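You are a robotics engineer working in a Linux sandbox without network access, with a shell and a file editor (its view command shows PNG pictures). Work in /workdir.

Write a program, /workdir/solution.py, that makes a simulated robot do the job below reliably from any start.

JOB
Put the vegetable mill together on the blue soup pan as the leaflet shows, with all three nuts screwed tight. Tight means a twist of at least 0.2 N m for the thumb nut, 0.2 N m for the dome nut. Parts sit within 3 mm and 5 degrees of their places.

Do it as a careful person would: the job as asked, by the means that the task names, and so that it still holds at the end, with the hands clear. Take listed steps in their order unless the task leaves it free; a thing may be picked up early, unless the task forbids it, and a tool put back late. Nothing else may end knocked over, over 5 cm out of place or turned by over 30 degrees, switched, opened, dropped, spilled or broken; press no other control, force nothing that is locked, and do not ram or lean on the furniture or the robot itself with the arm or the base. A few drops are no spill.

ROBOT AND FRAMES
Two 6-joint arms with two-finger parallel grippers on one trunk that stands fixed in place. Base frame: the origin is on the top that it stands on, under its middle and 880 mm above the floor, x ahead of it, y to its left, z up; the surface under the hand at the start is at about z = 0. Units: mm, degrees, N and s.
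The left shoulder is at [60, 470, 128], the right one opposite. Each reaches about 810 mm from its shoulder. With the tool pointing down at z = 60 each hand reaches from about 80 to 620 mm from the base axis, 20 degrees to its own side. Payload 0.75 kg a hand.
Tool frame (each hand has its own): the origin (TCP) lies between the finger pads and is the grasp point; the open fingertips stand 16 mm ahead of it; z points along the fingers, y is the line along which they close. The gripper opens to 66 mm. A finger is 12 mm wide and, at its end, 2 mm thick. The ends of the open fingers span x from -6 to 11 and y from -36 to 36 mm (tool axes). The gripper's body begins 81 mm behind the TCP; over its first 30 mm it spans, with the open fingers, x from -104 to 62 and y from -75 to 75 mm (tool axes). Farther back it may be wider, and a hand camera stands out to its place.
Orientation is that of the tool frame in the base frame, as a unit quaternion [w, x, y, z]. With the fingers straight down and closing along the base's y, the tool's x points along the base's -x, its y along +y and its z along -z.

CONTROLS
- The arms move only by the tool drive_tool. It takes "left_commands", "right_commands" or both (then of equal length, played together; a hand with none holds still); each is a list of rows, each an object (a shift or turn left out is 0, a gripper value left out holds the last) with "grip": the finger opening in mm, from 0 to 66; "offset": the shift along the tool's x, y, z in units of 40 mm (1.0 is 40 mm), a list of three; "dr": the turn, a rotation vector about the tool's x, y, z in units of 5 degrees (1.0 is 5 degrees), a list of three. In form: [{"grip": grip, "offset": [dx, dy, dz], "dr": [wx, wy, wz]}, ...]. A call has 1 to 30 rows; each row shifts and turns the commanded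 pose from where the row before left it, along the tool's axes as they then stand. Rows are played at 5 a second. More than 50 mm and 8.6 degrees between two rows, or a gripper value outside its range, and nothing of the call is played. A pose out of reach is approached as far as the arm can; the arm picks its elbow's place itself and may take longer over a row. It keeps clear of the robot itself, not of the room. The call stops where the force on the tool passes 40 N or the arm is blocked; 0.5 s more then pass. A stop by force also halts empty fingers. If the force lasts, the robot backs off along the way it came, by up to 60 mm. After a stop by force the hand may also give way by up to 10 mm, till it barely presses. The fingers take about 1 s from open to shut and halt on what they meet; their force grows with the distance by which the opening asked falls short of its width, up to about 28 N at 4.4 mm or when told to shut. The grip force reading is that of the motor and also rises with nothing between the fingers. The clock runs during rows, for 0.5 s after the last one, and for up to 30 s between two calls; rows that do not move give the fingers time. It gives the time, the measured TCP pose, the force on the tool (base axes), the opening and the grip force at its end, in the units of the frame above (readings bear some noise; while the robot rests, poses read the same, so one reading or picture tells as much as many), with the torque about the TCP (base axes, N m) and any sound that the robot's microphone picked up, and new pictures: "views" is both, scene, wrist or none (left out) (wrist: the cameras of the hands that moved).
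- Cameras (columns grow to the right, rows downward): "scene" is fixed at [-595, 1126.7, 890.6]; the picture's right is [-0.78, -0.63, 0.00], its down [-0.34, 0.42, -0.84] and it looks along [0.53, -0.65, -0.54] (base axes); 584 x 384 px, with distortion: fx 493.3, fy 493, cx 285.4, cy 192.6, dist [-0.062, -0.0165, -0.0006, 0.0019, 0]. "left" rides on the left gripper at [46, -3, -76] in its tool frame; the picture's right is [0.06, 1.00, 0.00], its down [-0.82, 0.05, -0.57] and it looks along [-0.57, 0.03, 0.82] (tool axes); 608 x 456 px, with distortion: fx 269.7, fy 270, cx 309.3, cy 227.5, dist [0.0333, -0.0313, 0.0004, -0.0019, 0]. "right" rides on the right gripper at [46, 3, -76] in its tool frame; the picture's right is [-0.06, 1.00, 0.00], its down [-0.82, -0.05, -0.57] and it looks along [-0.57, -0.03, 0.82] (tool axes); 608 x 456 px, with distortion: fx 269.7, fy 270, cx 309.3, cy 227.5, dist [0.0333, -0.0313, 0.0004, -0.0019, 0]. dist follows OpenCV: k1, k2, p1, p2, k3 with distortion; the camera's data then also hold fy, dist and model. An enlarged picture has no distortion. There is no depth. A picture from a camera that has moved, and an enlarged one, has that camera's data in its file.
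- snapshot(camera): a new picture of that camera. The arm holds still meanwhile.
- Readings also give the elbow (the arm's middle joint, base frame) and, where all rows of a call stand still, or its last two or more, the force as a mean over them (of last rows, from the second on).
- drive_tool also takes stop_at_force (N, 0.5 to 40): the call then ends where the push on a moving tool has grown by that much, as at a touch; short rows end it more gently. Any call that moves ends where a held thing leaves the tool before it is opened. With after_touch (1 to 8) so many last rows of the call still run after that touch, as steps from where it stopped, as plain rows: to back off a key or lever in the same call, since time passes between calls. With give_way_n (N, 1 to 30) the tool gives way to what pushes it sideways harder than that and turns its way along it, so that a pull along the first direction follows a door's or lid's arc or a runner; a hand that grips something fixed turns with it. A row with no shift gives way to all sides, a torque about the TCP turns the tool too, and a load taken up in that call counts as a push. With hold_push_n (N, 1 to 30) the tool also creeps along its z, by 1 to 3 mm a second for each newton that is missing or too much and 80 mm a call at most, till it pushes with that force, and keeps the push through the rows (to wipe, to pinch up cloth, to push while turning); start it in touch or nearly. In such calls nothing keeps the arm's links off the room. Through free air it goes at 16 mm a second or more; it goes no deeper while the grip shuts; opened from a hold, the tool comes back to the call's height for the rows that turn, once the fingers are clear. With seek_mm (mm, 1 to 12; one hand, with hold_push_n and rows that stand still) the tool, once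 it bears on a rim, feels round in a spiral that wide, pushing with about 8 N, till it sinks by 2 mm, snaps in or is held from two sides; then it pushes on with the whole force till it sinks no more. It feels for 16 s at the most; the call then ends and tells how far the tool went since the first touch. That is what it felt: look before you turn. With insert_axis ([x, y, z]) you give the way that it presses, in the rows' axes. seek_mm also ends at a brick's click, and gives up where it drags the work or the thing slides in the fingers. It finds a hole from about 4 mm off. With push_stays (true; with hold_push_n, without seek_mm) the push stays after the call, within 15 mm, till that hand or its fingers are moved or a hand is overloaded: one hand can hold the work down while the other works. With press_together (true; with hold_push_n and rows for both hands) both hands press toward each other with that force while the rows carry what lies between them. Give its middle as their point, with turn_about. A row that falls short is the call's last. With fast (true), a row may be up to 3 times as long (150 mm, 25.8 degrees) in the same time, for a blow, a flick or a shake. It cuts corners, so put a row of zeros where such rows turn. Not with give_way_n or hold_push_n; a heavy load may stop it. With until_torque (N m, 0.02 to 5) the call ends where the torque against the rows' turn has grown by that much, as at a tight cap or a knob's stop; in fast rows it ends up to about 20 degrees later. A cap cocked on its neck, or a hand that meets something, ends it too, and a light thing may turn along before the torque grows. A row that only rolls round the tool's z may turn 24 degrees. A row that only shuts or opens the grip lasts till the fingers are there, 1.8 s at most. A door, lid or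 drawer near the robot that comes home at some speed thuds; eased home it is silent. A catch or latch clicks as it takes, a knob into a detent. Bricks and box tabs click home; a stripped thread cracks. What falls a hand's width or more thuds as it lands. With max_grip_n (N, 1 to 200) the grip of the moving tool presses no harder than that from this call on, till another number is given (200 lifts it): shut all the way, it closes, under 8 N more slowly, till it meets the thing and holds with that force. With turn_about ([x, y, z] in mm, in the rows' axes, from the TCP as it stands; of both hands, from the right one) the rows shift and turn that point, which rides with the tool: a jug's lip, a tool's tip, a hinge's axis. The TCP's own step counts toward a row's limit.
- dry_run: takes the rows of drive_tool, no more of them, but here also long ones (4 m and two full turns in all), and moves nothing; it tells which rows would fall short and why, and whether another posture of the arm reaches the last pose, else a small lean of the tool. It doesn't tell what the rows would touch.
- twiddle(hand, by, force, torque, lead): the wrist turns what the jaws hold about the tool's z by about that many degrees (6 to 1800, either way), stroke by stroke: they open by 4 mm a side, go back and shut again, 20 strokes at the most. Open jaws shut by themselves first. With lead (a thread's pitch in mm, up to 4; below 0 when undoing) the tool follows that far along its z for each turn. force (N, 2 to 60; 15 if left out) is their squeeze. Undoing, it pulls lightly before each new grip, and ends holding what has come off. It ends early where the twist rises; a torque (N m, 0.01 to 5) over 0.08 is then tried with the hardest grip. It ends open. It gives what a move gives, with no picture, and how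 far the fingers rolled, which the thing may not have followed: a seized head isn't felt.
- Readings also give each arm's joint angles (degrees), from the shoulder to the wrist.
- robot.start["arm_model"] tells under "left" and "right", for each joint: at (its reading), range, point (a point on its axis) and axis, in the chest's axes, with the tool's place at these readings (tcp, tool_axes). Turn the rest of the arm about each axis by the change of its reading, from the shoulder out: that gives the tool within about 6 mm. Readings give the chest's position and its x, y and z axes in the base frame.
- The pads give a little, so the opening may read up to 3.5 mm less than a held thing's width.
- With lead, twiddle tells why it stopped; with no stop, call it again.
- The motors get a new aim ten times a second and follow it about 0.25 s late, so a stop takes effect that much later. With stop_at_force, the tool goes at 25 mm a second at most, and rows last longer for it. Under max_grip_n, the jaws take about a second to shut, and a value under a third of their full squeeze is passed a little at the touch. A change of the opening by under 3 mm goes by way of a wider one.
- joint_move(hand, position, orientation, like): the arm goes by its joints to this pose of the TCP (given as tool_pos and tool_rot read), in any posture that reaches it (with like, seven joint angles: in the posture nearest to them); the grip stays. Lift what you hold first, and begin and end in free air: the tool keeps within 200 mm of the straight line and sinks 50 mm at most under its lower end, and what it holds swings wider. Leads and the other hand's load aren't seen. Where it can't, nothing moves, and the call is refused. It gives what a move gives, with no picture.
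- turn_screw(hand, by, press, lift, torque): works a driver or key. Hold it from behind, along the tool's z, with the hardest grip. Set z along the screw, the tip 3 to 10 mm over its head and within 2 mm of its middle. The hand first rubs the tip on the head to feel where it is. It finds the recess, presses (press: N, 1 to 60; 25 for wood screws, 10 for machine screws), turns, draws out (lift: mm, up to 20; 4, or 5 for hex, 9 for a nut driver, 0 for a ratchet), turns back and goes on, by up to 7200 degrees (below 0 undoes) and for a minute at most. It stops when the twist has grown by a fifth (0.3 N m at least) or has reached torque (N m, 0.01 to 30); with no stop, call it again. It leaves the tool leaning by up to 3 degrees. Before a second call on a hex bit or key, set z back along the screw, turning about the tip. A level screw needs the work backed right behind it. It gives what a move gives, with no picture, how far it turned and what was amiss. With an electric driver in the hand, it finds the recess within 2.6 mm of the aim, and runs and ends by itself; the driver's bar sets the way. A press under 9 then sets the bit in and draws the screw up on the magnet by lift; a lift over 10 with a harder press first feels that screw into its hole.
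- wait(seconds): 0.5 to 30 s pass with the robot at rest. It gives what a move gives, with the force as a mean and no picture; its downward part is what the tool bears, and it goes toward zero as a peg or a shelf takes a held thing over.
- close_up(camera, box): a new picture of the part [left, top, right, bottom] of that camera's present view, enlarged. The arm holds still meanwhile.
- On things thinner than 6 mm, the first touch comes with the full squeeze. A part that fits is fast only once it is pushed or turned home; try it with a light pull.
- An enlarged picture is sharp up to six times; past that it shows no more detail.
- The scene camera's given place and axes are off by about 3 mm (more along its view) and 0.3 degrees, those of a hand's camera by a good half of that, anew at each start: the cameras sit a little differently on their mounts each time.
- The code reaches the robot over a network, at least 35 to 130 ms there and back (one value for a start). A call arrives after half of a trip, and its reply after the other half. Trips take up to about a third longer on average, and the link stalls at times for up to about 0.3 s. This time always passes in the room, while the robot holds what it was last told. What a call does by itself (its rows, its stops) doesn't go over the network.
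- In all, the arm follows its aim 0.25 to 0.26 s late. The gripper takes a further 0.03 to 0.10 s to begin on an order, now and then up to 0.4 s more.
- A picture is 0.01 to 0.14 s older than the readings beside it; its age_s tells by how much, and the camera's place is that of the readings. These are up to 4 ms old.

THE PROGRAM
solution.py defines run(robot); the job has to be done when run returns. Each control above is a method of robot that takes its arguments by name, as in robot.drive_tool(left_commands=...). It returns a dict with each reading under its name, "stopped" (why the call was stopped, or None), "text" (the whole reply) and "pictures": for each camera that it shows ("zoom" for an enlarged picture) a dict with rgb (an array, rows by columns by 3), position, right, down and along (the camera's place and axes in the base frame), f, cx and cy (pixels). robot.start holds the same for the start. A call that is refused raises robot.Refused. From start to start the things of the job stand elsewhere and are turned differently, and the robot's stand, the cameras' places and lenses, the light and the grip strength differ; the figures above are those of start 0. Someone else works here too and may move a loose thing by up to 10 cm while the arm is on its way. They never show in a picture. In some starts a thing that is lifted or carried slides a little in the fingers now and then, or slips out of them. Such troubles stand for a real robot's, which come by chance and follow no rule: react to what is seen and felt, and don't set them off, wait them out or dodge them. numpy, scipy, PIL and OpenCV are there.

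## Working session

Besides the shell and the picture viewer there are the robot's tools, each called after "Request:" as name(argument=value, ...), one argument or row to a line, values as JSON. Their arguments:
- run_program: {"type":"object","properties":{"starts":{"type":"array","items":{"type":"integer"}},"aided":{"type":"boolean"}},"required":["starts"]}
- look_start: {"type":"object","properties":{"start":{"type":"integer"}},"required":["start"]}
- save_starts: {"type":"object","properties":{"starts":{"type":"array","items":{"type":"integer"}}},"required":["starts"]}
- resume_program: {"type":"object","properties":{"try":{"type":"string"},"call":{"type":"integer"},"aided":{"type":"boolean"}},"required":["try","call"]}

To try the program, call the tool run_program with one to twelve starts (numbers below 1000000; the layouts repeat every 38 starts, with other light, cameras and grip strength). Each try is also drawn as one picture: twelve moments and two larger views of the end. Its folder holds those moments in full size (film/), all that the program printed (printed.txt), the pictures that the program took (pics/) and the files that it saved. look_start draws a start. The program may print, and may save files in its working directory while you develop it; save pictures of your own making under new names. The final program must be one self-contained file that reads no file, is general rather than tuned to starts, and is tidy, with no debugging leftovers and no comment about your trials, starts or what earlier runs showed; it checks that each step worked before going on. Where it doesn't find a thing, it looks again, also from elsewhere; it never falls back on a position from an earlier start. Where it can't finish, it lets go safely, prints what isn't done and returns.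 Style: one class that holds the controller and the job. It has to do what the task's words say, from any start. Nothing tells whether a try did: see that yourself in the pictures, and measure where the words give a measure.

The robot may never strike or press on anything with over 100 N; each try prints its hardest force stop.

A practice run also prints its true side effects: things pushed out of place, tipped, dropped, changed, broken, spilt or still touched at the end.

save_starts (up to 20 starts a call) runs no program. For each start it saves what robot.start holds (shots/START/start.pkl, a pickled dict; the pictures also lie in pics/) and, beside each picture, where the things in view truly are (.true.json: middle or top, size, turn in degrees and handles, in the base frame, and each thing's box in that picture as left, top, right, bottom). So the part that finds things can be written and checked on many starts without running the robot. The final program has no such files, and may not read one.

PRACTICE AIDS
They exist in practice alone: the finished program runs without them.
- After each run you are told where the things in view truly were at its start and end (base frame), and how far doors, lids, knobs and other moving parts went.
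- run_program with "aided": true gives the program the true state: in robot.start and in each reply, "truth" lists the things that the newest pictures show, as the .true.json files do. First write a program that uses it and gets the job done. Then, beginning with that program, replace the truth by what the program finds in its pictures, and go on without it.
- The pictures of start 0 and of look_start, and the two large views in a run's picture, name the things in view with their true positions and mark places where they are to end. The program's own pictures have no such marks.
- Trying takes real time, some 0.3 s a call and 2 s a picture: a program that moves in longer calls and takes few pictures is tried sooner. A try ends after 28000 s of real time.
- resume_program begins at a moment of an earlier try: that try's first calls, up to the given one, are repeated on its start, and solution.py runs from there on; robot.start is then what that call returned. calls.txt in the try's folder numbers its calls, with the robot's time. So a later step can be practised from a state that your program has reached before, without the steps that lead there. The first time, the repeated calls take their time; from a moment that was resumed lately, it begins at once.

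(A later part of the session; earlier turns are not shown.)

```bash
cd /workdir; cat src/e_looking.py src/c2_parts.py
```

```text
    # ------------------------------------------------------------ looking

    def picture(self, hand, at=None, times=3):
        """A view of that hand's camera; with a point, an enlarged one around it."""
        arm = self.arms[hand]
        if at is None:
            picture = self.call('snapshot', camera=hand)['pictures'][hand]
        else:
            half = arm.view.size / 2 / times
            middle = np.clip(pixels(arm.view, carry(inv(self.eye(hand)), at)), half, arm.view.size - half)
            corners = np.r_[middle - half, middle + half].astype(int).tolist()
            picture = self.call('close_up', camera=hand, box=corners)['pictures']['zoom']
        self.note_joints(hand, inverse(hand, camera_pose(picture) @ inv(arm.mount)))
        view = view_of(picture, hand, arm.opening)
        if at is None:
            arm.view = view
        return view

    def outline(self, view, name):
        """A function that gives the visible part of a thing's outline for its pose in the camera's axes."""
        hand, model = view.hand, SHAPES.get(name, view.fingers)
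        others = [(inv(self.pose(other)) @ self.eye(hand) if hand in self.bearers(other) else None,
                   self.pose_in(other, name), SHAPES.get(other, view.fingers))
                  for other in [*self.things, hand] if other != name]

        def visible(pose):
            eye = inv(pose)[:3, 3]
            samples = np.vstack([model.edges] + [flanks(eye, *tube) for tube in model.tubes])
            samples = samples[in_picture(view, carry(pose, samples[:, :3]))]
            if name != hand:
                samples = samples[~hidden(samples[:, :3], eye, model)]
            for camera, relative, other in others:
                relative = relative if camera is None else camera @ pose
                samples = samples[~hidden(carry(relative, samples[:, :3]), carry(relative, eye), other)]
            return samples
        return visible

    def in_sight(self, view, name):
        return len(self.outline(view, name)(inv(self.eye(view.hand)) @ self.pose(name)))

    def fit(self, view, name, least=10):
        """Fit a thing's outline and learn from it if it fits. Gives the share of the outline that does; that of the
        mill's bowl, which is often steel against steel, counts more."""
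        before, weight = self.beliefs(), 1.2 if name == 'bowl' and name in self.done else 1
        for last in (False, True):
            pose, slopes = self.sighting(view.hand, name)
            sight = pose[:3, 3] @ pose[:3, :3] / norm(pose[:3, 3])
            blur = max(0, norm(pose[:3, 3]) - 130) * .003
            scatter = np.diag(spread(.12 + blur, .12 + blur, .05, .1) ** 2)
            scatter[:3, :3] += np.outer(sight, sight) * (2 * blur) ** 2
            fit = fit_outline(view, pose, slopes @ self.covariance @ slopes.T + scatter, self.outline(view, name), self.rng)
            quality = weight * fit.quality if fit and fit.count >= least and fit.surprise < 5 else 0
            if quality < FITS:
                self.believe(before)
                break
            final = last or fit.width < 6
            share = inv(np.eye(6) + fit.information @ scatter) * (1 if final else .02)
            self.learn(slopes, share @ fit.information, share @ fit.vector)
            if final:
                break
        view.fits[name] = quality
        return quality

    def track(self, view, name):
        """Fit a thing that may have shifted, ever more loosely until it fits well; coils half fit in many ways."""
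        before, best = self.beliefs(), (0, 0, None)
        firm = PARTS[name].firm if name in self.done else LOOKS[name].rest if self.things[name].on is None else (1.5, 2)
        enough = .82 if name == 'spring' or self.holder(name) else FITS_WELL
        for slack in (0, 0, 0, .7, .7, .7, .7, 2) if name == 'spring' else (0, 1, 3):
            self.loosen(name, slack * spread(2, *np.minimum(firm, (1.5, 2)), 3))
            quality = self.fit(view, name)
            best = max(best, (quality - .04 * slack, quality, self.beliefs()), key=lambda entry: entry[0])
            self.believe(before)
            if quality >= enough:
                break
        if best[1] >= FITS:
            self.believe(best[2])
        view.fits[name] = best[1]
        return best[1] >= FITS

    def find_turn(self, view, name, pace, *riders):
        """See how a part has turned, with those that ride on it."""
        before, best = self.beliefs(), (FITS, self.beliefs())
        for angle in range(0, 360, pace):
            self.turned(name, angle, pace / 2)
            qualities = [self.fit(view, each, 25) for each in (*riders, name)]
            quality = np.mean(qualities) * (qualities[0] >= FITS)
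            best = max(best, (quality, self.beliefs()), key=lambda option: option[0])
            self.believe(before)
            if riders and angle == 0 and quality > 1.15 * FITS_WELL:
                break
        self.believe(best[1])

    def look(self, hand, *names, closely=None):
        """Take a picture and learn from all that it shows. Gives those of the named things that it does not show."""
        view = self.picture(hand)
        if 'crank' in names and 'crank' in self.done:
            self.loosen('crank', spread(.5, .5, 3, 1))
            self.find_turn(view, 'paddle', 15, 'crank')
        if 'spring' in names and self.is_loose('spring'):
            self.find_turn(view, 'spring', 30)
        counts = {name: self.in_sight(view, name) for name in self.things if name in names or name not in self.covered()}
        found = {}
        for name in sorted(counts, key=lambda name: -counts[name] * (1 if name in names else 2)):
            if name in names:
                found[name] = self.track(view, name)
            elif counts[name] >= 25:
                self.fit(view, name, 25)
        if 'bar' in self.done and counts['bar'] >= 60 and view.fits['bar'] < FITS:
            self.find_turn(view, 'bowl', 10, 'bar')
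        for name, count in counts.items():
            if self.is_loose(name) and view.fits.get(name, 1) < FITS and count > len(SHAPES[name].edges) / 3:
                found[name] = self.spot(view, name)
        if closely is not None:
            view = self.picture(hand, closely, 2.2)
            for name in names:
                found[name] = self.track(view, name) or found.get(name)
        return [name for name in names if not found.get(name) and counts[name] >= 20]

    def is_bare(self, name):
        return all(thing.on != name for thing in self.things.values())

    def is_loose(self, name):
        return name in SPOTTED and self.things[name].on is None and self.is_bare(name)

    def is_fixed(self, name):
        """Whether a part is on the mill for good; a nut is once it has run some turns down its thread."""
        return name in self.done and (name not in self.nuts or len(self.nuts[name].idle) > 3)

    def covered(self):
        return [name for name, cover in (('disc', 'paddle'), ('spring', 'bar')) if cover in self.done]

    def in_colour(self, view):
        if view.colours is None:
            view.colours = colour_maps(view, self.clear_of_fingers(view))
        return view

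    def agreement(self, view, name):
        """How well the colours suit a thing where it is thought to be: its worst cue, from -1 to 1."""
        eye, colours, cues = self.eye(view.hand), self.in_colour(view).colours, []
        for colour, *sets in LOOKS[name].cues:
            means = []
            for sign, points in ((sign, carry(self.pose(name), each)) for sign, each in zip(BOTH, sets) if len(each)):
                shown = in_picture(view, carry(inv(eye), points)) & ~self.screened(points, eye[:3, 3], [name, 'board'])
                columns, rows = np.rint(pixels(view, carry(inv(eye), points[shown]))).astype(int).T
                weight = colours['any'][rows, columns].sum()
                means.append(sign * colours[colour][rows, columns].sum() / max(weight, .6 * len(points)))
            cues.append(np.mean(means))
        return min(cues)

    def clear_of_fingers(self, view):
        """The picture's mask: 1 where the fingers leave the view free."""
        rows, columns = np.mgrid[0:view.size[1]:4, 0:view.size[0]:4]
        matrix = np.r_[np.c_[np.diag(view.focal), view.centre], [[0, 0, 1]]]
        rays = cv2.undistortPoints(np.c_[columns.ravel(), rows.ravel()].astype('f4')[:, None], matrix, np.array(view.lens))
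        mount = self.arms[view.hand].mount
        free = ~hidden(carry(mount, 200 * np.c_[rays[:, 0], np.ones(rows.size)]), mount[:3, 3], view.fingers)
        return cv2.resize(cv2.erode(free.reshape(rows.shape).astype('f4'), np.ones((3, 3))), tuple(view.size))

    def screened(self, points, eye, but=()):
        """Which points other things hide from the eye."""
        result = np.zeros(len(points), bool)
        for name in self.things:
            if name not in but:
                inward = inv(self.pose(name))
                result |= hidden(carry(inward, points), carry(inward, eye), SHAPES[name])
        return result

    def footing(self, point):
        """The height of what bears a thing at this point, and the doubt about that."""
        if 'board' not in self.things:
            return 4.5, 5
        outside = (np.abs(carry(inv(self.pose('board')), point)[:2]) - [137.5, 125]).max()
        return (4.5, 5) if abs(outside) < 12 else (0, 0) if outside > 0 else (9, 0)

    def on_counter(self, points):
        """Which points lie in the work area, between the counter's edge and the appliances behind the board."""
        back = self.pose('board')[0, 3] + 145 if 'board' in self.things else 520
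        return (points[..., 0] > -50) & (points[..., 0] < back) & (np.abs(points[..., 1] - 170) < 640)

    def try_place(self, view, name, pose, doubt):
        """See whether a thing that is sought stands at about this pose."""
        before = self.beliefs()
        self.put(name, None, pose, doubt)
        if self.fit(view, name, 25) < FITS_WELL or self.agreement(view, name) < -.08:
            self.believe(before)

    def spot(self, view, name):
        """Search a view for a thing by its colours and prove it by its outline."""
        hand, look, eye = view.hand, LOOKS[name], self.eye(view.hand)
        middle = np.array([0, 0, SHAPES[name].cloud[:, 2].mean()])
        floor = 0 if look.size >= 60 and name != 'bar' else 5
        twins = [self.pose(other)[:3, 3] for other in self.things if other != name and LOOKS[other] is look]
        options = [(score, pose) for score, pose in proposals(self.in_colour(view), eye, look, floor)
                   if self.on_counter(pose[:3, 3])
                   and all(norm(pose[:2, 3] - point[:2]) > 20 for point in twins)
                   and (look.size >= 60 or not self.screened(carry(pose, [middle + (0, 0, 4)]), eye[:3, 3], [name])[0])]
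        before, best, close_up = self.beliefs(), (0, None), None
        for score, pose in options[:3]:
            if look.size < 30 and close_up is None:
                close_up = self.picture(hand, carry(pose, middle + (30 * (name == 'crank'), 0, 0)), 3 + (name != 'crank'))
            self.anchor(hand, name, pose, middle, floor == 5)
            quality = self.fit(close_up or view, name, len(SHAPES[name].edges) / 3.5)
            agreement = self.agreement(view, name)
            if quality >= .5 and agreement + quality - FITS_WELL >= look.agrees and quality + agreement / 3 > best[0]:
                best = quality + agreement / 3, self.beliefs()
            elif quality >= FITS_WELL:
                self.hints[name] = pose[:3, 3]
            self.believe(before)
        if best[1]:
            self.believe(best[1])
            view.fits[name] = best[0]
        return best[1] is not None

    def anchor(self, hand, name, pose, middle, stand):
        """Tie a thing to the line of sight on which it was spotted. It is entered anew if it was not expected there."""
        look, eye = LOOKS[name], self.eye(hand)[:3, 3]
        height, doubt = self.footing(pose[:3, 3]) if stand else (pose[2, 3], 0)
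        sight = carry(pose, middle) - eye
        pose = frame(sight * (height - pose[2, 3]) / sight[2]) @ pose
        for anew in (name not in self.things, True):
            if anew:
                self.put(name, self.things[name].on if name in self.things else None, pose,
                         spread(60, np.hypot(look.rest[0], doubt), look.rest[1], 30 if len(look.yaws) > 1 else 8))
            known = self.pose(name)
            yaw = wrapped(yaw_of(pose) - yaw_of(known), look.period) if len(look.yaws) > 1 else 0
            across = np.eye(3) - np.outer(sight, sight) / (sight @ sight)
            lever = np.c_[known[:3, :3], known[:3, :3] @ np.cross(np.eye(3), middle).T]
            information = lever.T @ across @ lever / (2.5 + look.size / 25) ** 2
            information[5, 5] += (len(look.yaws) > 1) / rad(look.period / len(look.yaws) / 2 + 2) ** 2
            miss = np.r_[(pose[:3, 3] - known[:3, 3]) @ known[:3, :3], 0, 0, rad(yaw)]
            slopes = self.sighting(hand, name)[1]
            doubts = slopes @ self.covariance @ slopes.T
            if anew or miss @ information @ inv(np.eye(6) + doubts @ information) @ miss < 16:
                return self.learn(slopes, information, information @ miss)

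    def vague(self, hand, name):
        """Whether the camera knows too little of where to expect a thing to trust its outline alone."""
        slopes = self.sighting(hand, name)[1][:3]
        return np.trace(slopes @ self.covariance @ slopes.T) > 15 ** 2

    def beside_board(self):
        """Where the search for the leaflet begins: to the right of the board, facing it."""
        return upright(*self.pose('board')[:2, 3] - (107, 366), 0, -90)

    def survey(self, hand):
        """Take a picture, tie the arm to the known things in it, then spot the others."""
        arm, view = self.arms[hand], self.picture(hand)
        for name in [name for name in LOOKS if name in self.things and name not in self.covered()]:
            if not self.holder(name) and self.in_sight(view, name) >= 25:
                vague = self.vague(hand, name)
                if (vague or self.fit(view, name, 25) < FITS) and self.is_loose(name) and not (vague and name in NUTS):
                    self.spot(view, name)
        for name in [name for name in SPOTTED if name not in self.things]:
            if name == 'board' and not arm.views and max(view.fits.values(), default=0) < FITS:
                continue
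            if name not in NUTS or not any(self.vague(hand, nut) for nut in NUTS if nut in self.things):
                if not self.spot(view, name) and name in self.lost:
                    self.try_place(view, name, self.lost[name], spread(3, 2, 3, 5))
        if 'board' in self.things and 'leaflet' not in self.things:
            self.hints['leaflet'] = self.beside_board()[:3, 3]
            self.try_place(view, 'leaflet', self.beside_board(), np.r_[10, 18, 1, rad([.5, .5, 4.5])])
        arm.views += max(view.fits.values(), default=0) >= FITS_WELL

# ---------------------------------------------------------------- the leaflet's steps, grasps and surroundings

def pinches(height, x=0, yaws=range(0, 360, 15), cost=0):
    """Grasps with the fingertips at this point of a part, from above or leaning, each with its cost."""
    return [(cost + abs(lean) / 20, frame((x, 0, height + abs(lean) / 9), rz(rad(yaw)) @ ry(rad(lean))) @ backed(DOWN, 9))
            for yaw in yaws for lean in (0, 15, -15, 30, -30)]


def on_wall(radius, z, slope, costs):
    """Grasps of a round wall of that slope; costs tells where around it."""
    return [(cost, upright(yaw=angle) @ frame((radius, 0, z), ry(rad(slope)) @ rz(side * np.pi / 2)) @ DOWN)
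            for angle, cost in costs.items() for side in BOTH]


def plumb(hand, point, roll):
    """The tool pointing down at a point, with its last joint at that angle."""
    return upright(*point, deg(np.arctan2(*(point - SHOULDER[hand])[1::-1])) - roll) @ DOWN


def part(on, height, grasps, width, opening, entry, period=15, rest=0, places=(0,), play=(3, 5, 5), firm=(1.5, 2)):
    """A step of the leaflet. The part's seats lie on another part, at that height and every period degrees round.
    It begins to engage at entry above them and slides down to rest; play (mm, tilt, yaw) is how far off it may sit,
    and firm (mm, tilt) how well the seat fixes its height and tilt."""
    return SimpleNamespace(on=on, seats=[upright(x, 0, height, yaw) for x in places for yaw in range(0, 360, period)],
                           grasps=grasps, width=width, opening=opening, entry=entry, rest=rest, firm=firm,
                           play=(*play[:2], max(play[2], 8 * (period == 15))))


BOWL_SIDES = {-65: 0, -115: 0, -45: 2, -135: 2, 90: 4, 70: 5, 110: 5, 45: 7, 135: 7}
PARTS = {
    'bowl': part('pan', 73, on_wall(86.4, 52.8, 30.4, BOWL_SIDES), 2.5, 30, 14, period=180, play=(4, 3, 4), firm=(.15, .1)),
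    'disc': part('bowl', 3, pinches(12), 21, 40, 10, play=(3, 3, 0), firm=(.2, .2)),
    'paddle': part('disc', 5, pinches(61), 10, 36, 14, firm=(.3, 2)),
    'spring': part('paddle', 25, pinches(28), 18, 40, 75, play=(4, 8, 0), firm=(.3, 3)),
    'bar': part('bowl', 74, pinches(3.5, yaws=(0, 180)) + pinches(7.5, yaws=(0, 180), cost=3), 25, 46, 34, period=180, firm=(.4, .3)),
    **{name: part('bowl', 82, pinches(12.5), 25, 44, 12, rest=7, places=(STUD, -STUD), play=(3, 12, 0)) for name in NUTS},
    'crank': part('paddle', 77.5, pinches(10, 17, (0, 180)) + pinches(33, KNOB, cost=8), 20.5, 42, 23, period=360, play=(3, 11, 15)),
    'dome': part('paddle', 88.5, pinches(12.5), 25, 44, 12, rest=7, play=(3, 12, 0)),
}
BESIDE_HUB = pinches(4, 50, (0, 180)) + pinches(4, -50, (0, 180))
# The tool reaching in from the side, with a finger on either side of the crank's knob; from the paddle's foot.
STRADDLES = [((skew / 15) ** 2 + (12 - dip) / 8 + short,
              frame((KNOB, 0, 110), rz(rad(180 + skew)) @ ry(rad(dip - 90))) @ backed(DOWN, 3 + short) @ upright(yaw=180))
             for short in (0, 6) for skew in sorted(range(-24, 25, 6), key=abs) for dip in (12, 4)]
STROKE, TIGHT = 160, .2

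# Things to keep clear of: the robot's own mast and arm bases and, from the board's middle, the room that is left
# to the appliances behind it and at the counter's end.
ROBOT = np.vstack([circle(48, z) for z in (10, 35, 60)] + [circle(30, z, 10) for z in (85, 110)]
                  + [circle(20, z, 8, x=-.33 * (z - 85)) for z in range(130, 560, 25)]
                  + [circle(100, z, 24) + (*shoulder[:2], 0) for shoulder in SHOULDER.values() for z in (10, 60)])
APPLIANCES = np.vstack([dots(185, range(-500, 800, 25), z) for z in (20, 50, 80, 110)]
                       + [dots((215, 255), range(-20, 190, 20), z) for z in (140, 170, 200, 225)]
                       + [dots(range(-20, 140, 25), 835, z) for z in range(60, 340, 30)])
ALL_WAYS = np.array([way / norm(way) for way in np.array(list(np.ndindex(3, 3, 3))) - 1. if way.any()])


def within_reach(hand, tool):
    wrist = to_wrist(hand, tool)
    return frame(wrist * (min(1, 603 / norm(wrist)) - 1)) @ tool


def clearance(hand, tool, blocks, cloud, keen=1):
    """The room between an arm and a cloud of points. Room at the fingers counts keen times."""
    near = carry(inv(tool), cloud[norm(cloud - tool[:3, 3], axis=1) < 330])
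    rooms = [(near @ block[:, :3].T - block[:, 3]).max(1).min(initial=99) * (keen if i < 2 else 1)
             for i, block in enumerate(blocks)]
    elbow, high = elbow_at(hand, inverse(hand, tool)), cloud[cloud[:, 2] > 100]
    for end, radius in ((backed(tool, HAND_LENGTH)[:3, 3], 36), (SHOULDER[hand], 45)):
        along = np.clip((high - elbow) @ (end - elbow) / norm(end - elbow) ** 2, 0, 1)
        rooms.append(norm(high - elbow - np.outer(along, end - elbow), axis=1).min() - radius)
    return min(rooms)


def way_round(start, finish, free, draw):
    """A chain of postures from start to finish, found by growing trees of free ways from both toward drawn ones."""
    def grow(tree, target):
        way = min(tree, key=lambda way: norm((way[-1] - target) * LEVERS))
        tree.append(way + list(takewhile(free, through([way[-1], target], 20)))[-1:])
        return tree[-1]

    trees = [[start]], [[finish]]
    for turn in range(400):
        one = grow(trees[turn % 2], draw())
        other = grow(trees[1 - turn % 2], one[-1])
        if np.allclose(one[-1], other[-1]):
            rest, chain = through((one + other[::-1])[::1 - 2 * (turn % 2)], 40), [start]
            while rest:
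                far = next((i for i in range(len(rest) - 1, 0, -1) if all(map(free, through([chain[-1], rest[i]], 20)))), 0)
                chain, rest = chain + [rest[far]], rest[far + 1:]
            return chain
    return None


def cheapest(options):
    return min(options, key=lambda option: option[0])
```

```bash
cd /workdir; cat src/f_planning.py
```

```text
    # ------------------------------------------------------------ keeping clear

    def load(self, hand):
        return next((name for name, thing in self.things.items() if thing.on == hand), None)

    def cloud(self, name):
        return carry(self.pose(name), SHAPES[name].cloud)

    def obstacles(self, *but):
        """Points on everything that stands on the counter."""
        clouds = [ROBOT] + [self.cloud(name) for name in self.things if name not in but and not self.holder(name)]
        if 'board' in self.things:
            clouds.append(APPLIANCES + self.pose('board')[:3, 3])
            clouds += [carry(self.beside_board(), SHAPES['leaflet'].cloud)] * ('leaflet' not in self.things)
        return np.vstack(clouds)

    def arm_cloud(self, hand):
        tool, load = self.tool(hand), self.load(hand)
        chain = [backed(tool, 110)[:3, 3], backed(tool, HAND_LENGTH)[:3, 3], elbow_at(hand, self.arms[hand].joints)]
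        links = [np.linspace(a, b, 10)[:, None] + 35 * ALL_WAYS for a, b in zip(chain, chain[1:])]
        body = [dots((-25, 25), range(-75, 76, 25), -95), dots(range(-104, 65, 21), (-14, 14), -85),
                *(dots(0, (-40, 40), z) for z in range(-70, 20, 20))]
        return np.vstack([*np.vstack(links), carry(tool, np.vstack(body)), *([self.cloud(load)] if load else [])])

    def gauge(self, hand):
        """A function that gives the free room round an arm and its load at a posture, and where the tool is then."""
        load, blocks = self.load(hand), gripper(self.arms[hand].opening)
        cloud = np.vstack([self.obstacles(), self.arm_cloud(OTHER[hand])])
        lowest = np.r_[dots(0, (-35, 35), 16), dots((-104, 64), (-30, 30), -81), dots((-60, 60), (-60, 60), -220)]
        if load:
            points, ways = carry(self.pose_in(hand, load), SHAPES[load].cloud), ALL_WAYS @ self.pose_in(hand, load)[:3, :3].T
            blocks, lowest = blocks + [np.c_[ways, (points @ ways.T).max(0)]], np.r_[lowest, points]

        def room(joints):
            tool = self.tool(hand, joints)
            return min(clearance(hand, tool, blocks, cloud), carry(tool, lowest)[:, 2].min() - 20), tool[:3, 3]
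        return room

    def route(self, hand, goal):
        """Postures that lead to a true pose of the tool: over what is in the way, by as little as is safe, or round it."""
        start, finish = self.arms[hand].joints, inverse(hand, within_reach(hand, self.reading_for(hand, goal)))
        room = self.gauge(hand)
        ends = [room(start), room(finish)]

        def free(joints):
            spare, place = room(joints)
            return spare >= min(margin, *(least - 4 + .15 * norm(place - end) for least, end in ends))

        def nearby():
            joints = np.clip((start, finish)[self.rng.integers(2)] + self.rng.normal(size=6) * .3, JOINT_MIN, JOINT_MAX)
            return np.clip(raised(hand, joints, self.rng.uniform(100, 400)), JOINT_MIN + .1, JOINT_MAX - .1)

        for margin in (25 + 3 * self.setbacks, 15):
            for height in (0, *np.arange(min(end[2] for _, end in ends) + 25, 430, 25)):
                postures = [start, raised(hand, start, height), raised(hand, finish, height), finish]
                if all(map(free, through(postures, 20)[::-1])):
                    return postures
            if postures := way_round(start, finish, free, nearby):
                return postures
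        raise RuntimeError(f'the {hand} hand has no free way')

    def travel(self, hand, goal):
        if not self.arms[OTHER[hand]].parked and self.arms[OTHER[hand]].post is None:
            self.park(OTHER[hand])
        self.withdraw(hand)
        self.follow(hand, through(self.route(hand, goal), 30 if self.load(hand) else 40))

    def park(self, hand):
        self.withdraw(hand)
        self.follow(hand, through(self.route(hand, frame(SHOULDER[hand] * (3, .85, 2.55)) @ DOWN), 40))
        self.arms[hand].parked = True

    def withdraw(self, hand):
        """Leave the work the way the hand came in: upward with a part, else backward with open fingers."""
        arm = self.arms[hand]
        if arm.way_out and self.load(hand):
            self.glide(hand, lifted(self.tool(hand), arm.way_out), 8)
        elif arm.way_out:
            self.grip(hand, arm.wide)
            self.glide(hand, backed(self.tool(hand), arm.way_out))
        arm.way_out, arm.post = 0, None
        self.bring_in_step(hand)

    # ------------------------------------------------------------ searching

    def viewpoint(self, hands, points, weights):
        """The hand and pose from which most of these points can be seen, and how well each."""
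        options, cloud = [], self.obstacles()
        safe = 'leaflet' in self.things and all(arm.views >= 3 for arm in self.arms.values())
        for hand in hands:
            arm = self.arms[hand]
            free = np.pad(self.clear_of_fingers(arm.view)[1:-1, 1:-1] > .5, 1).astype(np.uint8)
            free = np.minimum(cv2.distanceTransform(free, cv2.DIST_L2, 3) / 35, 1)
            for x, y, z, yaw, lean in self.rng.uniform((90, -380, 230 if safe else 320, -180, -10),
                                                       (420, 490, 320, 180, 20), (900, 5)):
                tool = frame((x, y, z), rz(rad(yaw)) @ ry(rad(lean))) @ DOWN
                if strain(hand, tool) < 1:
                    local = carry(inv(tool @ arm.mount), points)
                    columns, rows = pixels(arm.view, local).astype(int).clip(0, arm.view.size - 1).T
                    seen = free[rows, columns] * (local[:, 2] > 20) * np.clip(2.2 - norm(local, axis=1) / 300, 0, 1)
                    effort = 1 + .04 * np.abs(inverse(hand, tool) - arm.joints).sum() + .2 * arm.parked
                    options.append((weights @ seen / effort, effort, hand, tool, seen))
        best = (0, None)
        for most, effort, hand, tool, seen in sorted(options, key=lambda option: -option[0])[:150]:
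            if most > best[0] and clearance(hand, tool, gripper(66), cloud) > 35:
                seen = seen * ~self.screened(points, (tool @ self.arms[hand].mount)[:3, 3])
                best = max(best, (weights @ seen / effort, (hand, tool, seen)), key=lambda option: option[0])
        if best[1] is None:
            raise RuntimeError('there is no place to look from')
        return best[1]

    def view_more(self, points, weights, hands=SHOULDER):
        """Go where most is to be seen. Gives the hand, and lowers the weights of what it sees."""
        hand, tool, seen = self.viewpoint([hand for hand in hands if not self.load(hand)], points, weights)
        self.withdraw(hand)
        self.grip(hand, 66)
        self.travel(hand, tool)
        weights *= 1 - .8 * seen
        return hand

    def find(self, *names, views=14):
        """Look from one place after another until these things are found and both arms know their errors."""
        points = dots(range(-30, 520, 25), range(-460, 800, 25), 22)
        unseen, hinted = np.ones(len(points)), {}
        for _ in range(views):
            wanted = [name for name in names if name not in self.things]
            novices = [hand for hand, arm in self.arms.items() if arm.views < 3]
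            if not wanted and not novices:
                return
            hints = {name: self.hints[name] for name in wanted if name in self.hints}
            hints.update({name: self.pose(name)[:3, 3] for name in self.things if novices and not wanted})
            for name, place in hints.items():
                if name not in hinted or norm(place - hinted[name]) > 30:
                    hinted[name] = place
                    unseen += 6 * np.exp(-(norm(points[:, :2] - place[:2], axis=1) / 90) ** 2)
            unseen *= self.on_counter(points)
            hand = self.view_more(points, unseen, novices if novices and len(wanted) < 3 else SHOULDER)
            self.survey(hand)

    def inspect(self, name, *places, views=2):
        """Look at a thing and at the bowl from wherever these places on the thing show best."""
        points = carry(self.pose(name), np.vstack(places))
        weights = np.ones(len(points))
        for _ in range(views):
            self.look(self.view_more(points, weights), 'bowl', name, closely=carry(self.pose('bowl'), (0, 0, 20)))

    def need(self, *names):
        self.find(*names)
        for name in names:
            if name not in self.things:
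                raise RuntimeError(f'the {name} was not found')

    # ------------------------------------------------------------ choosing hands and grasps

    def effort(self, hand, tools, blocks=(), cloud=None):
        """What it costs a hand to pass these true poses of the tool; infinite where it cannot."""
        if any(norm(to_wrist(hand, tool)) > 625 for tool in tools):
            return np.inf
        error = inv(self.tool(hand, inverse(hand, tools[0]))) @ tools[0]
        cost = max(strain(hand, tool @ error) for tool in tools) + (inverse(hand, tools[0])[5] / 4) ** 2
        if cost < np.inf and blocks:
            room = min(clearance(hand, tool, blocks, cloud, keen=3) for tool in tools)
            return np.inf if room < 3 else cost + (max(0, 22 - room) / 6) ** 2
        return cost

    def under_tips(self, tool):
        """The room between the fingertips and the counter or the board."""
        tips = carry(tool, (0, 0, 16))
        return tips[2] - self.footing(tips)[0]

    def best_way(self, name, seats, grasps, opening, entry, origin=None):
        """The cheapest way to bring a thing, from where it is or from origin, to one of these poses, each given with a
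        cost of its own. Gives (cost, hand, grasp, pose)."""
        best, cloud, blocks, costs = (np.inf, None, None, None), self.obstacles(name), gripper(opening), {}
        least = min([bias for bias, _ in seats], default=0)

        def cost(hand, tool, height):
            key = hand, height, (tool.round(2) + 0.).tobytes()
            if key not in costs:
                costs[key] = self.effort(hand, [tool, lifted(tool, height), backed(tool, 22)], blocks, cloud)
            return costs[key]

        if origin is None and self.holder(name):
            starts = [(-least, self.holder(name), self.pose_in(name, self.holder(name)))]
        else:
            origin = self.pose(name) if origin is None else origin
            starts = [(bias - least + self.setbacks * self.rng.random() + cost(hand, origin @ grasp, 18), hand, grasp)
                      for hand in SHOULDER for bias, grasp in grasps if self.under_tips(origin @ grasp) > -1.5]
        for price, hand, grasp in sorted(starts, key=lambda start: start[0]):
            for bias, seat in seats:
                if price + bias < best[0]:
                    best = cheapest([best, (price + bias + cost(hand, seat @ grasp, entry + 8), hand, grasp, seat)])
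        return best

    def turner(self, nut):
        """The cost and the hand for turning a nut that stands at this point."""
        return cheapest([(self.effort(hand, [plumb(hand, nut + (0, 0, z), 0) for z in (22, 34)]), hand)
                         for hand in SHOULDER])

    def knob_hold(self, axle, yaws, cloud):
        """The best way for the second hand to hold the crank at one of these yaws, as (cost, hand, yaw, grasp)."""
        hand, blocks, best = OTHER[self.turner(axle + (0, 0, 95))[1]], gripper(50), (np.inf, None, 0, None)
        for (bias, grasp), yaw in product(STRADDLES, yaws):
            if bias < best[0]:
                tool = upright(*axle, yaw) @ grasp
                best = cheapest([best, (bias + self.effort(hand, [tool, backed(tool, 50)], blocks, cloud), hand, yaw, grasp)])
        return best

    def ease_of(self, bowl):
        """What it would cost to turn the nuts and to hold the crank, with some reach to spare, with the bowl in this
        pose, and to have its handle over the other parts."""
        cost = sum(self.turner(carry(bowl, point))[0] for point in ((STUD, 0, 89), (-STUD, 0, 89), (0, 0, 103)))
        if cost < np.inf:
            cloud = np.vstack([self.obstacles(*PARTS), carry(bowl, SHAPES['bowl'].cloud)])
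            cost += self.knob_hold(bowl[:3, 3] + (3, 7 * np.sign(bowl[1, 3]), 8), range(0, 360, 15), cloud)[0]
        ways = [norm((self.pose(name)[:3, 3] - carry(bowl, (0, -170, 0)))[:2]) for name in PARTS if name in self.things]
        return cost + sum(max(0, 130 - way) / 30 for way in ways[1:])

    def seats(self, name):
        """The poses in which a part may be put on the mill, each with what it costs later on."""
        seats = [self.pose(PARTS[name].on) @ seat for seat in PARTS[name].seats]
        if name == 'bowl':
            return [(min(self.ease_of(seat), 50), seat) for seat in seats]
        if name == 'paddle':
            yaw = self.knob_hold(seats[0][:3, 3], range(0, 360, 10), self.obstacles('paddle'))[2]
            return [(min(2, abs(wrapped(yaw_of(seat) - yaw)) / 10), seat) for seat in seats]
        taken = [self.pose(nut)[:3, 3] for nut in NUTS if name in NUTS and nut in self.done]
        return [(0, seat) for seat in seats if all(norm(seat[:3, 3] - place) > STUD for place in taken)]

    def room_at(self, name, poses):
        """How far a thing would be from all others in each of these poses."""
        tree = KDTree(self.obstacles(name))
        return [tree.query(carry(pose, SHAPES[name].cloud))[0].min() for pose in poses]

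    def free_places(self, name):
        """Poses in which a part can stand on the counter, each with a cost: it should be near both hands and alone."""
        places = np.array([point for point in dots(range(60, 400, 30), range(-240, 700, 30), 0)
                           if self.footing(point) == (0, 0)])
        rooms = KDTree(self.obstacles(name)[:, :2]).query(places[:, :2])[0]
        costs = (np.maximum(0, 120 - rooms) / 25 + norm(places - self.pose(name)[:3, 3], axis=1) / 300
                 + sum(np.maximum(0, norm(places - SHOULDER[hand], axis=1) - 560) / 25 for hand in SHOULDER))
        options = [(costs[i], upright(*places[i], yaw)) for i in [i for i in np.argsort(costs) if rooms[i] > 35][:24]
                   for yaw in range(0, 360, 30)]
        return [option for option, room in zip(options, self.room_at(name, [pose for _, pose in options])) if room > 18]

    def next_move(self, name):
        """How to move a part next, as (hand, grasp, base, pose): onto its seat, or, where one hand can hardly do that,
        onto a free place on the counter."""
        part, seats = PARTS[name], self.seats(name)
        hold, detour = (part.grasps, part.opening), 50 if name in ('bowl', 'paddle') or self.holder(name) else 4
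        cost, hand, grasp, seat = self.best_way(name, seats, *hold, part.entry + part.rest)
        best, places = (cost, hand, grasp, part.on, seat), self.free_places(name) if cost > detour else []
        for tries in range(30):
            first, hand, grasp, place = self.best_way(name, places, *hold, 10)
            if first + detour + tries >= best[0]:
                break
            second = self.best_way(name, seats, *hold, part.entry + part.rest, place)[0]
            best = cheapest([best, (first + detour + second, hand, grasp, None, place)])
            places = [(bias, other) for bias, other in places if norm(other[:3, 3] - place[:3, 3]) > 1
                      or len(part.seats) < 3 and other is not place]
        if best[1] is None:
            raise RuntimeError(f'no hand can move the {name}')
        return *best[1:4], inv(self.pose(best[3])) @ best[4]
```

```bash
cd /workdir; cat harness.py | head -150; cat sm.sh o.sh nl.sh; ls runs | tail -15
```

```text
import os,pickle,sys,time,traceback
from PIL import Image
NAMES={'vegetable mill leaflet':'leaflet','enamel soup pan':'pan','sieve disc':'disc','cross bar':'bar','mill parts board':'board','mill bowl':'bowl','mill paddle':'paddle','thumb nut':'nut','dome nut':'dome','mill spring':'spring','mill crank':'crank'}
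def truth_pose(x):
    R=rz(rad(x['yaw'])); p=np.array([*x['centre'][:2],x['foot_top_z'][0]]); n=NAMES[x['name']]
    p=p+R@{'bowl':[0,43.5,0],'crank':[-33.3,0,0],'leaflet':[0,-96,0]}.get(n,[0,0,0])
    return frame(p,R@rz(np.pi/2) if n=='board' else R)
def F(v,d=1): return '('+' '.join(f'{x:.{d}f}' for x in np.ravel(v))+')'
def G6(g): return F(np.r_[g[:3],deg(g[3:])])
class Stop(Exception): pass
class Dev(Mill):
    def __init__(s,robot):
        s.n=0; s.base=0; s.first=0; s.truth=[]; s.out=open('out.txt','w'); os.makedirs('o',exist_ok=True); os.makedirs('ck',exist_ok=True); os.makedirs('r',exist_ok=True); s.t0=time.process_time(); s.bad=[]; s.clock=0
        if OPT.get('ck'):
            s.__dict__.update(pickle.load(open('/workdir/'+OPT['ck'],'rb'))); s.robot=robot
            for a in s.arms.values(): a.view.rgb=a.view.smooth=None; a.__dict__.setdefault('post',None)
            s.take_readings(robot.start)
        else: Mill.__init__(s,robot)
    def say(s,*a): print(s.n,*a,file=s.out,flush=True)
    def mark(s,folder='ck'):
        d={k:v for k,v in s.__dict__.items() if k not in('robot','out','t0','bad','views')}
        d['arms']={h:SimpleNamespace(**{**vars(a),'view':SimpleNamespace(**{**vars(a.view),'rgb':None,'smooth':None,'fields':{},'colours':None})}) for h,a in s.arms.items()}
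        pickle.dump(d,open(f'{folder}/{s.n}.pkl','wb'))
    def steps(s): return Mill.steps(s)[s.first:OPT.get('last',99)]
    def attempt(s,action,*args):
        names=[x[1:] for x in Mill.steps(s)]
        if (action,*args) in names: s.first=names.index((action,*args))
        elif OPT.get('stay'): return
        def logged(*a):
            s.mark(); s.say('STEP',action.__name__,*a,'try',s.setbacks,'clock',round(s.clock),'cpu',round(time.process_time()-s.t0))
            try: action(*a)
            except RuntimeError as e:
                s.say('TROUBLE',e,'@',[f.name for f in traceback.extract_tb(e.__traceback__)][1:]); s.bad.append(str(e))
                if len(s.bad)>OPT.get('bad',99): raise Stop
                raise
        return Mill.attempt(s,logged,*args)
    def call(s,control,**k):
        try: r=Mill.call(s,control,**k)
        except RuntimeError as e: s.say('REFUSED',control,e.__cause__); raise
        s.n+=1; s.clock=r.get('clock',s.clock)
        if r.get('pictures'): pickle.dump((control,k,{c:{**p,'rgb':cv2.imencode('.png',p['rgb'],[cv2.IMWRITE_PNG_COMPRESSION,1])[1]} for c,p in r['pictures'].items()},r.get('truth')),open(f'r/p{s.n}.pkl','wb'))
        if 'truth' in r and r.get('pictures'): s.truth=r['truth']
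        s.newest=r.get('truth')
        extra=[l for l in r.get('text','').split('\n') if l and not l.startswith(('left_','right_','chest','clock')) and 'picture' not in l]
        if control in('drive_tool','joint_move') and (r.get('stopped') or any(w in l for l in extra for w in('sound','hear','reach','crack','thud'))): s.say('  TEXT',' | '.join(extra)[:260])
        for h in SHOULDER:
            if h+'_contact_force' in r: s.__dict__['f_'+h]=np.array(r[h+'_contact_force'])
        return r
    def picture(s,hand,at=None,times=3):
        v=Mill.picture(s,hand,at,times); v.n=s.n; s.views=getattr(s,'views',[])+[v]; return v
    def flush(s,tag,names=()):
        for v in s.__dict__.pop('views',[]):
            im=np.clip(v.rgb,0,255).astype('u1').copy()
            for m in s.things:
                if m in s.covered() and m not in names: continue
                P=inv(s.eye(v.hand))@s.pose(m); X=s.outline(v,m)(P)
                for u in pixels(v,carry(P,X[:,:3])).round().astype(int): im[u[1],u[0]]=(0,255,0) if v.fits.get(m,0)>=FITS else (255,0,255)
            Image.fromarray(im).save(f'o/{v.n:04}.jpg',quality=92,subsampling=0)
            s.say(' ',tag,v.n,v.hand[0],' '.join(f"{'*'*(m in names)}{m.replace(' ','')[:4]}:{q*100:.0f}" for m,q in v.fits.items()))
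        for m in names:
            if m in s.things: s.cmp(m)
    def true(s,m):
        T=[(norm(truth_pose(x)[:3,3]-s.pose(m)[:3,3]),truth_pose(x),x) for x in s.truth if NAMES.get(x['name'])==m.rstrip(' 12')]
        return min(T,key=lambda t:t[0])[1:] if T else (None,None)
    def cmp(s,m):
        O,x=s.true(m)
        if O is not None:
            E=s.pose(m); s.say('     cmp',m,'est-true',F(E[:3,3]-O[:3,3]),'yaw %.0f'%wrapped(yaw_of(E)-yaw_of(O),180)*(len(LOOKS[m].yaws)>1),'tilt %.1f/%s'%(deg(np.arccos(min(1,E[2,2]))),x['tilt']),'true',F(O[:3,3],0),x['yaw'])
    def look(s,hand,*names,closely=None):
        s.job=('look',(hand,*names),dict(closely=closely)); s.mark('r'); r=Mill.look(s,hand,*names,closely=closely); s.flush('look',names); return r
    def survey(s,hand,*old):
        s.job=('survey',(hand,),{}); s.mark('r'); had=set(s.things); Mill.survey(s,hand); s.flush('survey',[m for m in s.things if m not in had])
    def command(s,hand,path,**k):
        a=s.arms[hand]; rec=[hand,s.n,inverse(hand,a.command),a.joints.copy(),a.lag.copy(),np.array(path),s.load(hand),s.clock]
        Mill.command(s,hand,path,**k); pickle.dump(rec+[a.joints.copy(),a.felt_lag.copy(),s.clock],open('cmd.pkl','ab'))
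    def keep_post(s,hand):
        a=s.arms[hand]
        if a.post is not None: o=s.off(hand,a.post); Mill.keep_post(s,hand); s.say('  post',o,s.off(hand,a.post))
    def route(s,hand,goal):
        t=time.process_time(); p=Mill.route(s,hand,goal); s.say('  route',hand[0],F(goal[:3,3],0),'z',[int(forward(hand,q)[2,3]) for q in p],'q',F(deg(p[-1]),0),'%.1fs'%(time.process_time()-t)); return p
    def best_way(s,name,*a,**k):
        b=Mill.best_way(s,name,*a,**k); s.say('  way',name,'%.1f'%b[0],b[1],*([F(b[2][:3,3],0),'lean %.0f'%deg(np.arccos(min(1,-b[2][2,2]))),F(b[3][:3,3],0)] if b[1] else [])); return b
    def off(s,hand,T):
        A=s.tool(hand); return G6(np.r_[A[:3,3]-T[:3,3],Rotation.from_matrix(A[:3,:3]@T[:3,:3].T).as_rotvec()])
    def settle(s,hand,tool,within=.7):
        n=s.n; Mill.settle(s,hand,tool,within); s.say('  settle',s.n-n,s.off(hand,tool))
    def close_on(s,hand,name,width):
        try: Mill.close_on(s,hand,name,width)
        finally: s.say('  closed',name,s.arms[hand].opening)
    def pick(s,hand,name,grasp):
        t=Mill.pick(s,hand,name,grasp); s.say('  INHAND',name,G6(gap(inv(grasp)@t,s.pose_in(hand,name)))); return t
    def sink(s,hand,goal):
        s.trace=[]; Mill.sink(s,hand,goal); s.say('  SINK',s.off(hand,goal),' '.join('%.1f/%.0f'%(z-goal[2,3],f) for z,f in s.trace[-9:])); s.trace=None
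    def glide(s,hand,tool,*a,**k):
        Mill.glide(s,hand,tool,*a,**k)
        if getattr(s,'trace',None) is not None: s.trace.append((s.tool(hand)[2,3],s.__dict__['f_'+hand][2]))
    def seated(s,name):
        r=Mill.seated(s,name); g=s.off_seat(name)[1]
        if norm(g[:3])<60: s.say('  seated',name,r,G6(g))
        return r
    def roll(s,hand,angle,*a,**k):
        r=Mill.roll(s,hand,angle,*a,**k)
        if angle>-20: s.say('  roll %.0f'%angle,'stop'*r,'q %.0f'%deg(s.arms[hand].joints[5]),s.nut_truth(hand),'twist %.2f'%s.arms[hand].twist)
        return r
    def nut_truth(s,hand):
        L=getattr(s,'newest',None) or []; T={NAMES.get(x['name']):x for x in L}; at=s.tool(hand)[:3,3]
        N=[x for x in L if 'nut' in x['name'] and norm(x['centre'][:2]-at[:2])<15]; base='paddle' if N and 'dome' in N[0]['name'] else 'bowl'
        tail='Fz%.0f op%.1f'%(s.__dict__['f_'+hand][2],s.arms[hand].opening)
        if not N or base not in T: return '- '+tail
        return 'rel%d/z%d/y%d%s '%(wrapped(N[0]['yaw']-T[base]['yaw']),N[0]['foot_top_z'][0],T[base]['yaw'],'/o%d'%wrapped(T['crank']['yaw']-T[base]['yaw'],90) if base=='paddle' and 'crank' in T else '')+tail
    def slide(s,name,goal,*a):
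        s.say('  SLIDE',name,G6(gap(goal,s.pose_in(s.things[name].on,name)))); Mill.slide(s,name,goal,*a); s.say('  SLID',name,G6(gap(goal,s.pose_in(s.things[name].on,name))))
def run(robot):
    m=Dev(robot)
    try: exec(open('/workdir/'+OPT['xp']).read(),{**globals(),'m':m}) if OPT.get('xp') else m.work()
    except Stop: pass
    except Exception: m.say(traceback.format_exc()); print(traceback.format_exc()[-400:])
    m.say('END clock',round(m.clock),'cpu',round(time.process_time()-m.t0),*[f'\n   {n} {G6(m.off_seat(n)[1])}' for n in m.done if n in m.things])
#!/bin/bash
for r in /workdir/runs/$1*; do echo "== $(basename $r)"; awk '$2=="STEP"{printf "%s%s:%s%s ",(NR>1&&t?"\n":""),$1,substr($3,1,7),($4=="try"?"":"-"$4); t=0} $2=="TROUBLE"{sub(/ @ \[/," @"); gsub(/[\x27,\]]/,""); printf "\n   %s",substr($0,1,175); t=1} $2=="END"{print "\n"$0} /Traceback|Error/{print}' $r/out.txt; done
#!/bin/bash
# o.sh run from-call [to-call] : compact log
d=$(ls -d /workdir/runs/$1 2>/dev/null || ls -d /workdir/runs/$1* | tail -1)
awk -v a=${2:-0} -v b=${3:-99999} '($1+0>=a && $1+0<=b) || $1 !~ /^[0-9]/' $d/out.txt | python3 -c "
import sys,re
out=[]
for l in sys.stdin:
    l=l.rstrip()
    m=re.match(r'\d+ +cmp (.*?) est-true (\(.*?\)) *(yaw \S+)? *tilt (\S+) true (\(.*?\)) (\S+)',l)
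    if m: out[-1]+=f' |{m[1][:4]}{m[2]}'+(' y'+m[3][4:] if m[3] else '')+(' t'+m[4] if float(m[4].split('/')[0])>1.5 or float(m[4].split('/')[1])>1.5 else '')+(m[5] if '$T' else '')
    elif ' way ' in l and 'inf None' in l: pass
    else:
        l=re.sub(r' +',' ',l)
        l=re.sub(r' (look|survey) \d+ (.) (.*)',lambda m:' '+m[1][0]+m[2]+' '+' '.join(w for w in m[3].split() if w[0]=='*' or int(w.split(':')[1])<45 or w[:4] in('bowl','pan:')),l)
        l=re.sub(r' z \[.*\] q',' q',l)
        out.append(l)
print('\n'.join(x[:230] for x in out))"
#!/bin/bash
# per-grip nut log: run from to
awk -v a=$2 -v b=$3 '$1>=a&&$1<=b{ if($2=="STEP"||$2=="TROUBLE") printf "\n%s",substr($0,1,70); if($2=="closed") {printf "\n %s c%s",$1,$NF; n=0}; if($2=="roll"){ big=($3>100); tw=$NF; sub(/^0\./,"",tw); if(big) printf " [%s q%s %s %s %s]",($4=="stop"?"S":""),$(NF-5),$(NF-4),$(NF-3),tw; else {split($(NF-4),p,"/"); sub(/rel/,"",p[1]); if(n==0) printf " %s %s",$(NF-4),$(NF-3); printf " %s:%s",p[1],tw; n++} } } END{print ""}' /workdir/runs/$1/out.txt
046_start57
046_start59
046_start81
047_start41
047_start42
047_start46
047_start47
047_start51
047_start54
047_start61
047_start64
047_start68
047_start71
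047_start75
047_start95
```

```bash
cd /workdir; ./sm.sh 047 2>&1 | head -150
```

```text
== 047_start41
0:get_bea 79:fit_bow 
   104 TROUBLE the bowl does not go home @fit_bowl install place
105:fit_bow 
   122 TROUBLE the bowl does not go home @fit_bowl install place
123:fit_bow 
   140 TROUBLE the bowl does not go home @fit_bowl install place
141:fit_bow 198:install-disc 273:install-paddle 
   283 TROUBLE the paddle has moved @install pick pick reach
285:install-paddle 326:install-spring 426:install-bar 
   466 TROUBLE stopped in row 1 (left hand): the force on the tool passed its limit at 46 N (the readings are from after the stop); the commanded pose is now the measured one @in
469:install-bar 
   481 TROUBLE stopped in row 1 (left hand): the force on the tool passed its limit at 42 N (the readings are from after the stop); the commanded pose is now the measured one @in
484:install-bar 
   500 TROUBLE stopped in row 1 (left hand): the force on the tool passed its limit at 41 N (the readings are from after the stop); the commanded pose is now the measured one @in
500 END clock 610 cpu 88 
== 047_start42
0:get_bea 38:fit_bow 72:install-disc 108:install-paddle 145:install-spring 233:install-bar 318:fasten-nut 428:fasten-nut 547:fit_cra 591:fasten-dome 792:align_c 832:centre_ 878:leave 
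880 END clock 1153 cpu 88 
== 047_start46
0:get_bea 38:fit_bow 71:install-disc 101:install-paddle 139:install-spring 230:install-bar 271:fasten-nut 379:fasten-nut 505:fit_cra 552:fasten-dome 
   727 TROUBLE the dome does not go down @fasten screw
732:fasten-dome 861:align_c 915:centre_ 990:leave 
992 END clock 1310 cpu 108 
== 047_start47
0:get_bea 33:fit_bow 70:install-disc 100:install-paddle 138:install-spring 229:install-bar 
   279 TROUBLE stopped in row 1 (left hand): the force on the tool passed its limit at 42 N (the readings are from after the stop); the commanded pose is now the measured one @in
282:install-bar 
   297 TROUBLE stopped in row 1 (left hand): the force on the tool passed its limit at 40 N (the readings are from after the stop); the commanded pose is now the measured one @in
300:install-bar 
   317 TROUBLE stopped in row 1 (left hand): the force on the tool passed its limit at 44 N (the readings are from after the stop); the commanded pose is now the measured one @in
320:install-bar 
   331 TROUBLE stopped in row 1 (left hand): the force on the tool passed its limit at 48 N (the readings are from after the stop); the commanded pose is now the measured one @in
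334:install-bar 
   373 TROUBLE the bar does not go home @install place
374:install-bar 403:fasten-nut 
   409 TROUBLE the nut 1 has moved @fasten install pick pick reach
411:fasten-nut 515:fasten-nut 660:fit_cra 713:fasten-dome 927:align_c 964:centre_ 1013:leave 
1015 END clock 1267 cpu 101 
== 047_start51
0:get_bea 46:fit_bow 80:install-disc 112:install-paddle 144:install-spring 233:install-bar 283:fasten-nut 
   364 TROUBLE the nut 1 does not go down @fasten screw
366:fasten-nut 442:fasten-nut 551:fit_cra 597:fasten-dome 
   633 TROUBLE the crank has moved @fasten hold_crank reach
633:fasten-dome 
   846 TROUBLE the crank does not turn @fasten hold_crank spin
846:fasten-dome 930:align_c 986:centre_ 1031:leave 
1033 END clock 1472 cpu 145 
== 047_start54
0:get_bea 32:fit_bow 64:install-disc 97:install-paddle 133:install-spring 221:install-bar 293:fasten-nut 431:fasten-nut 536:fit_cra 585:fasten-dome 756:align_c 794:centre_ 835:leave 
837 END clock 1108 cpu 95 
== 047_start61
0:get_bea 49:fit_bow 83:install-disc 118:install-paddle 156:install-spring 247:install-bar 340:fasten-nut 464:fasten-nut 598:fit_cra 
   666 TROUBLE the crank is not where it was @fit_crank install place expect
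667:fit_cra 
   669 TROUBLE the crank is not where it was @fit_crank install place expect
669:fit_cra 
   671 TROUBLE the crank is not where it was @fit_crank install place expect
671:fit_cra 
   673 TROUBLE the crank is not where it was @fit_crank install place expect
673:fit_cra 
   675 TROUBLE the crank is not where it was @fit_crank install place expect
675:fit_cra 
   677 TROUBLE the crank is not where it was @fit_crank install place expect
677:fit_cra 
   679 TROUBLE the crank is not where it was @fit_crank install place expect
679 END clock 885 cpu 83 
== 047_start64
0:get_bea 42:fit_bow 81:install-disc 118:install-paddle 157:install-spring 244:install-bar 364:fasten-nut 494:fasten-nut 
   576 TROUBLE the nut 2 does not go down @fasten screw
578:fasten-nut 668:fit_cra 749:fasten-dome 
   836 TROUBLE the dome does not go down @fasten screw
840:fasten-dome 
   984 TROUBLE the dome does not go down @fasten screw
989:fasten-dome 1083:align_c 1138:centre_ 1150:leave 
1152 END clock 1500 cpu 121 
== 047_start68
0:get_bea 30:fit_bow 64:install-disc 100:install-paddle 135:install-spring 223:install-bar 
   264 TROUBLE stopped in row 1 (left hand): the force on the tool passed its limit at 55 N (the readings are from after the stop); the commanded pose is now the measured one @in
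267:install-bar 
   278 TROUBLE stopped in row 1 (left hand): the force on the tool passed its limit at 47 N (the readings are from after the stop); the commanded pose is now the measured one @in
281:install-bar 
   294 TROUBLE stopped in row 1 (left hand): the force on the tool passed its limit at 40 N (the readings are from after the stop); the commanded pose is now the measured one @in
297:install-bar 
   306 TROUBLE stopped in row 1 (left hand): the force on the tool passed its limit at 48 N (the readings are from after the stop); the commanded pose is now the measured one @in
309:install-bar 
   322 TROUBLE stopped in row 1 (left hand): the force on the tool passed its limit at 48 N (the readings are from after the stop); the commanded pose is now the measured one @in
325:install-bar 
   337 TROUBLE stopped in row 1 (left hand): the force on the tool passed its limit at 42 N (the readings are from after the stop); the commanded pose is now the measured one @in
340:install-bar 
   350 TROUBLE stopped in row 1 (left hand): the force on the tool passed its limit at 47 N (the readings are from after the stop); the commanded pose is now the measured one @in
350 END clock 412 cpu 55 
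== 047_start71
0:get_bea 41:fit_bow 76:install-disc 112:install-paddle 146:install-spring 209:install-bar 252:fasten-nut 364:fasten-nut 479:fit_cra 
   520 TROUBLE the crank does not go home @fit_crank install place
521:fit_cra 544:fasten-dome 777:align_c 813:centre_ 861:leave 
863 END clock 1125 cpu 86 
== 047_start75
0:get_bea 28:fit_bow 82:install-disc 116:install-paddle 154:install-spring 243:install-bar 327:fasten-nut 
   386 TROUBLE the nut 1 has left its thread @fasten screw
388:fasten-nut 
   392 TROUBLE the nut 1 is not where it was @fasten install pick pick reach expect
392:fasten-nut 
   479 TROUBLE the nut 1 is not where it was @fasten install place expect
479:fasten-nut 
   538 TROUBLE the nut 1 was not found @fasten install need
538:fasten-nut 
   599 TROUBLE the nut 1 was not found @fasten install need
599:fasten-nut 
   664 TROUBLE the nut 1 was not found @fasten install need
664:fasten-nut 
   729 TROUBLE the nut 1 was not found @fasten install need
729 END clock 1022 cpu 146 
== 047_start95
0:get_bea 50:fit_bow 106:install-disc 138:install-paddle 172:install-spring 226:install-bar 266:fasten-nut 378:fasten-nut 478:fit_cra 523:fasten-dome 729:align_c 825:centre_ 869:leave 
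871 END clock 1154 cpu 91 
```

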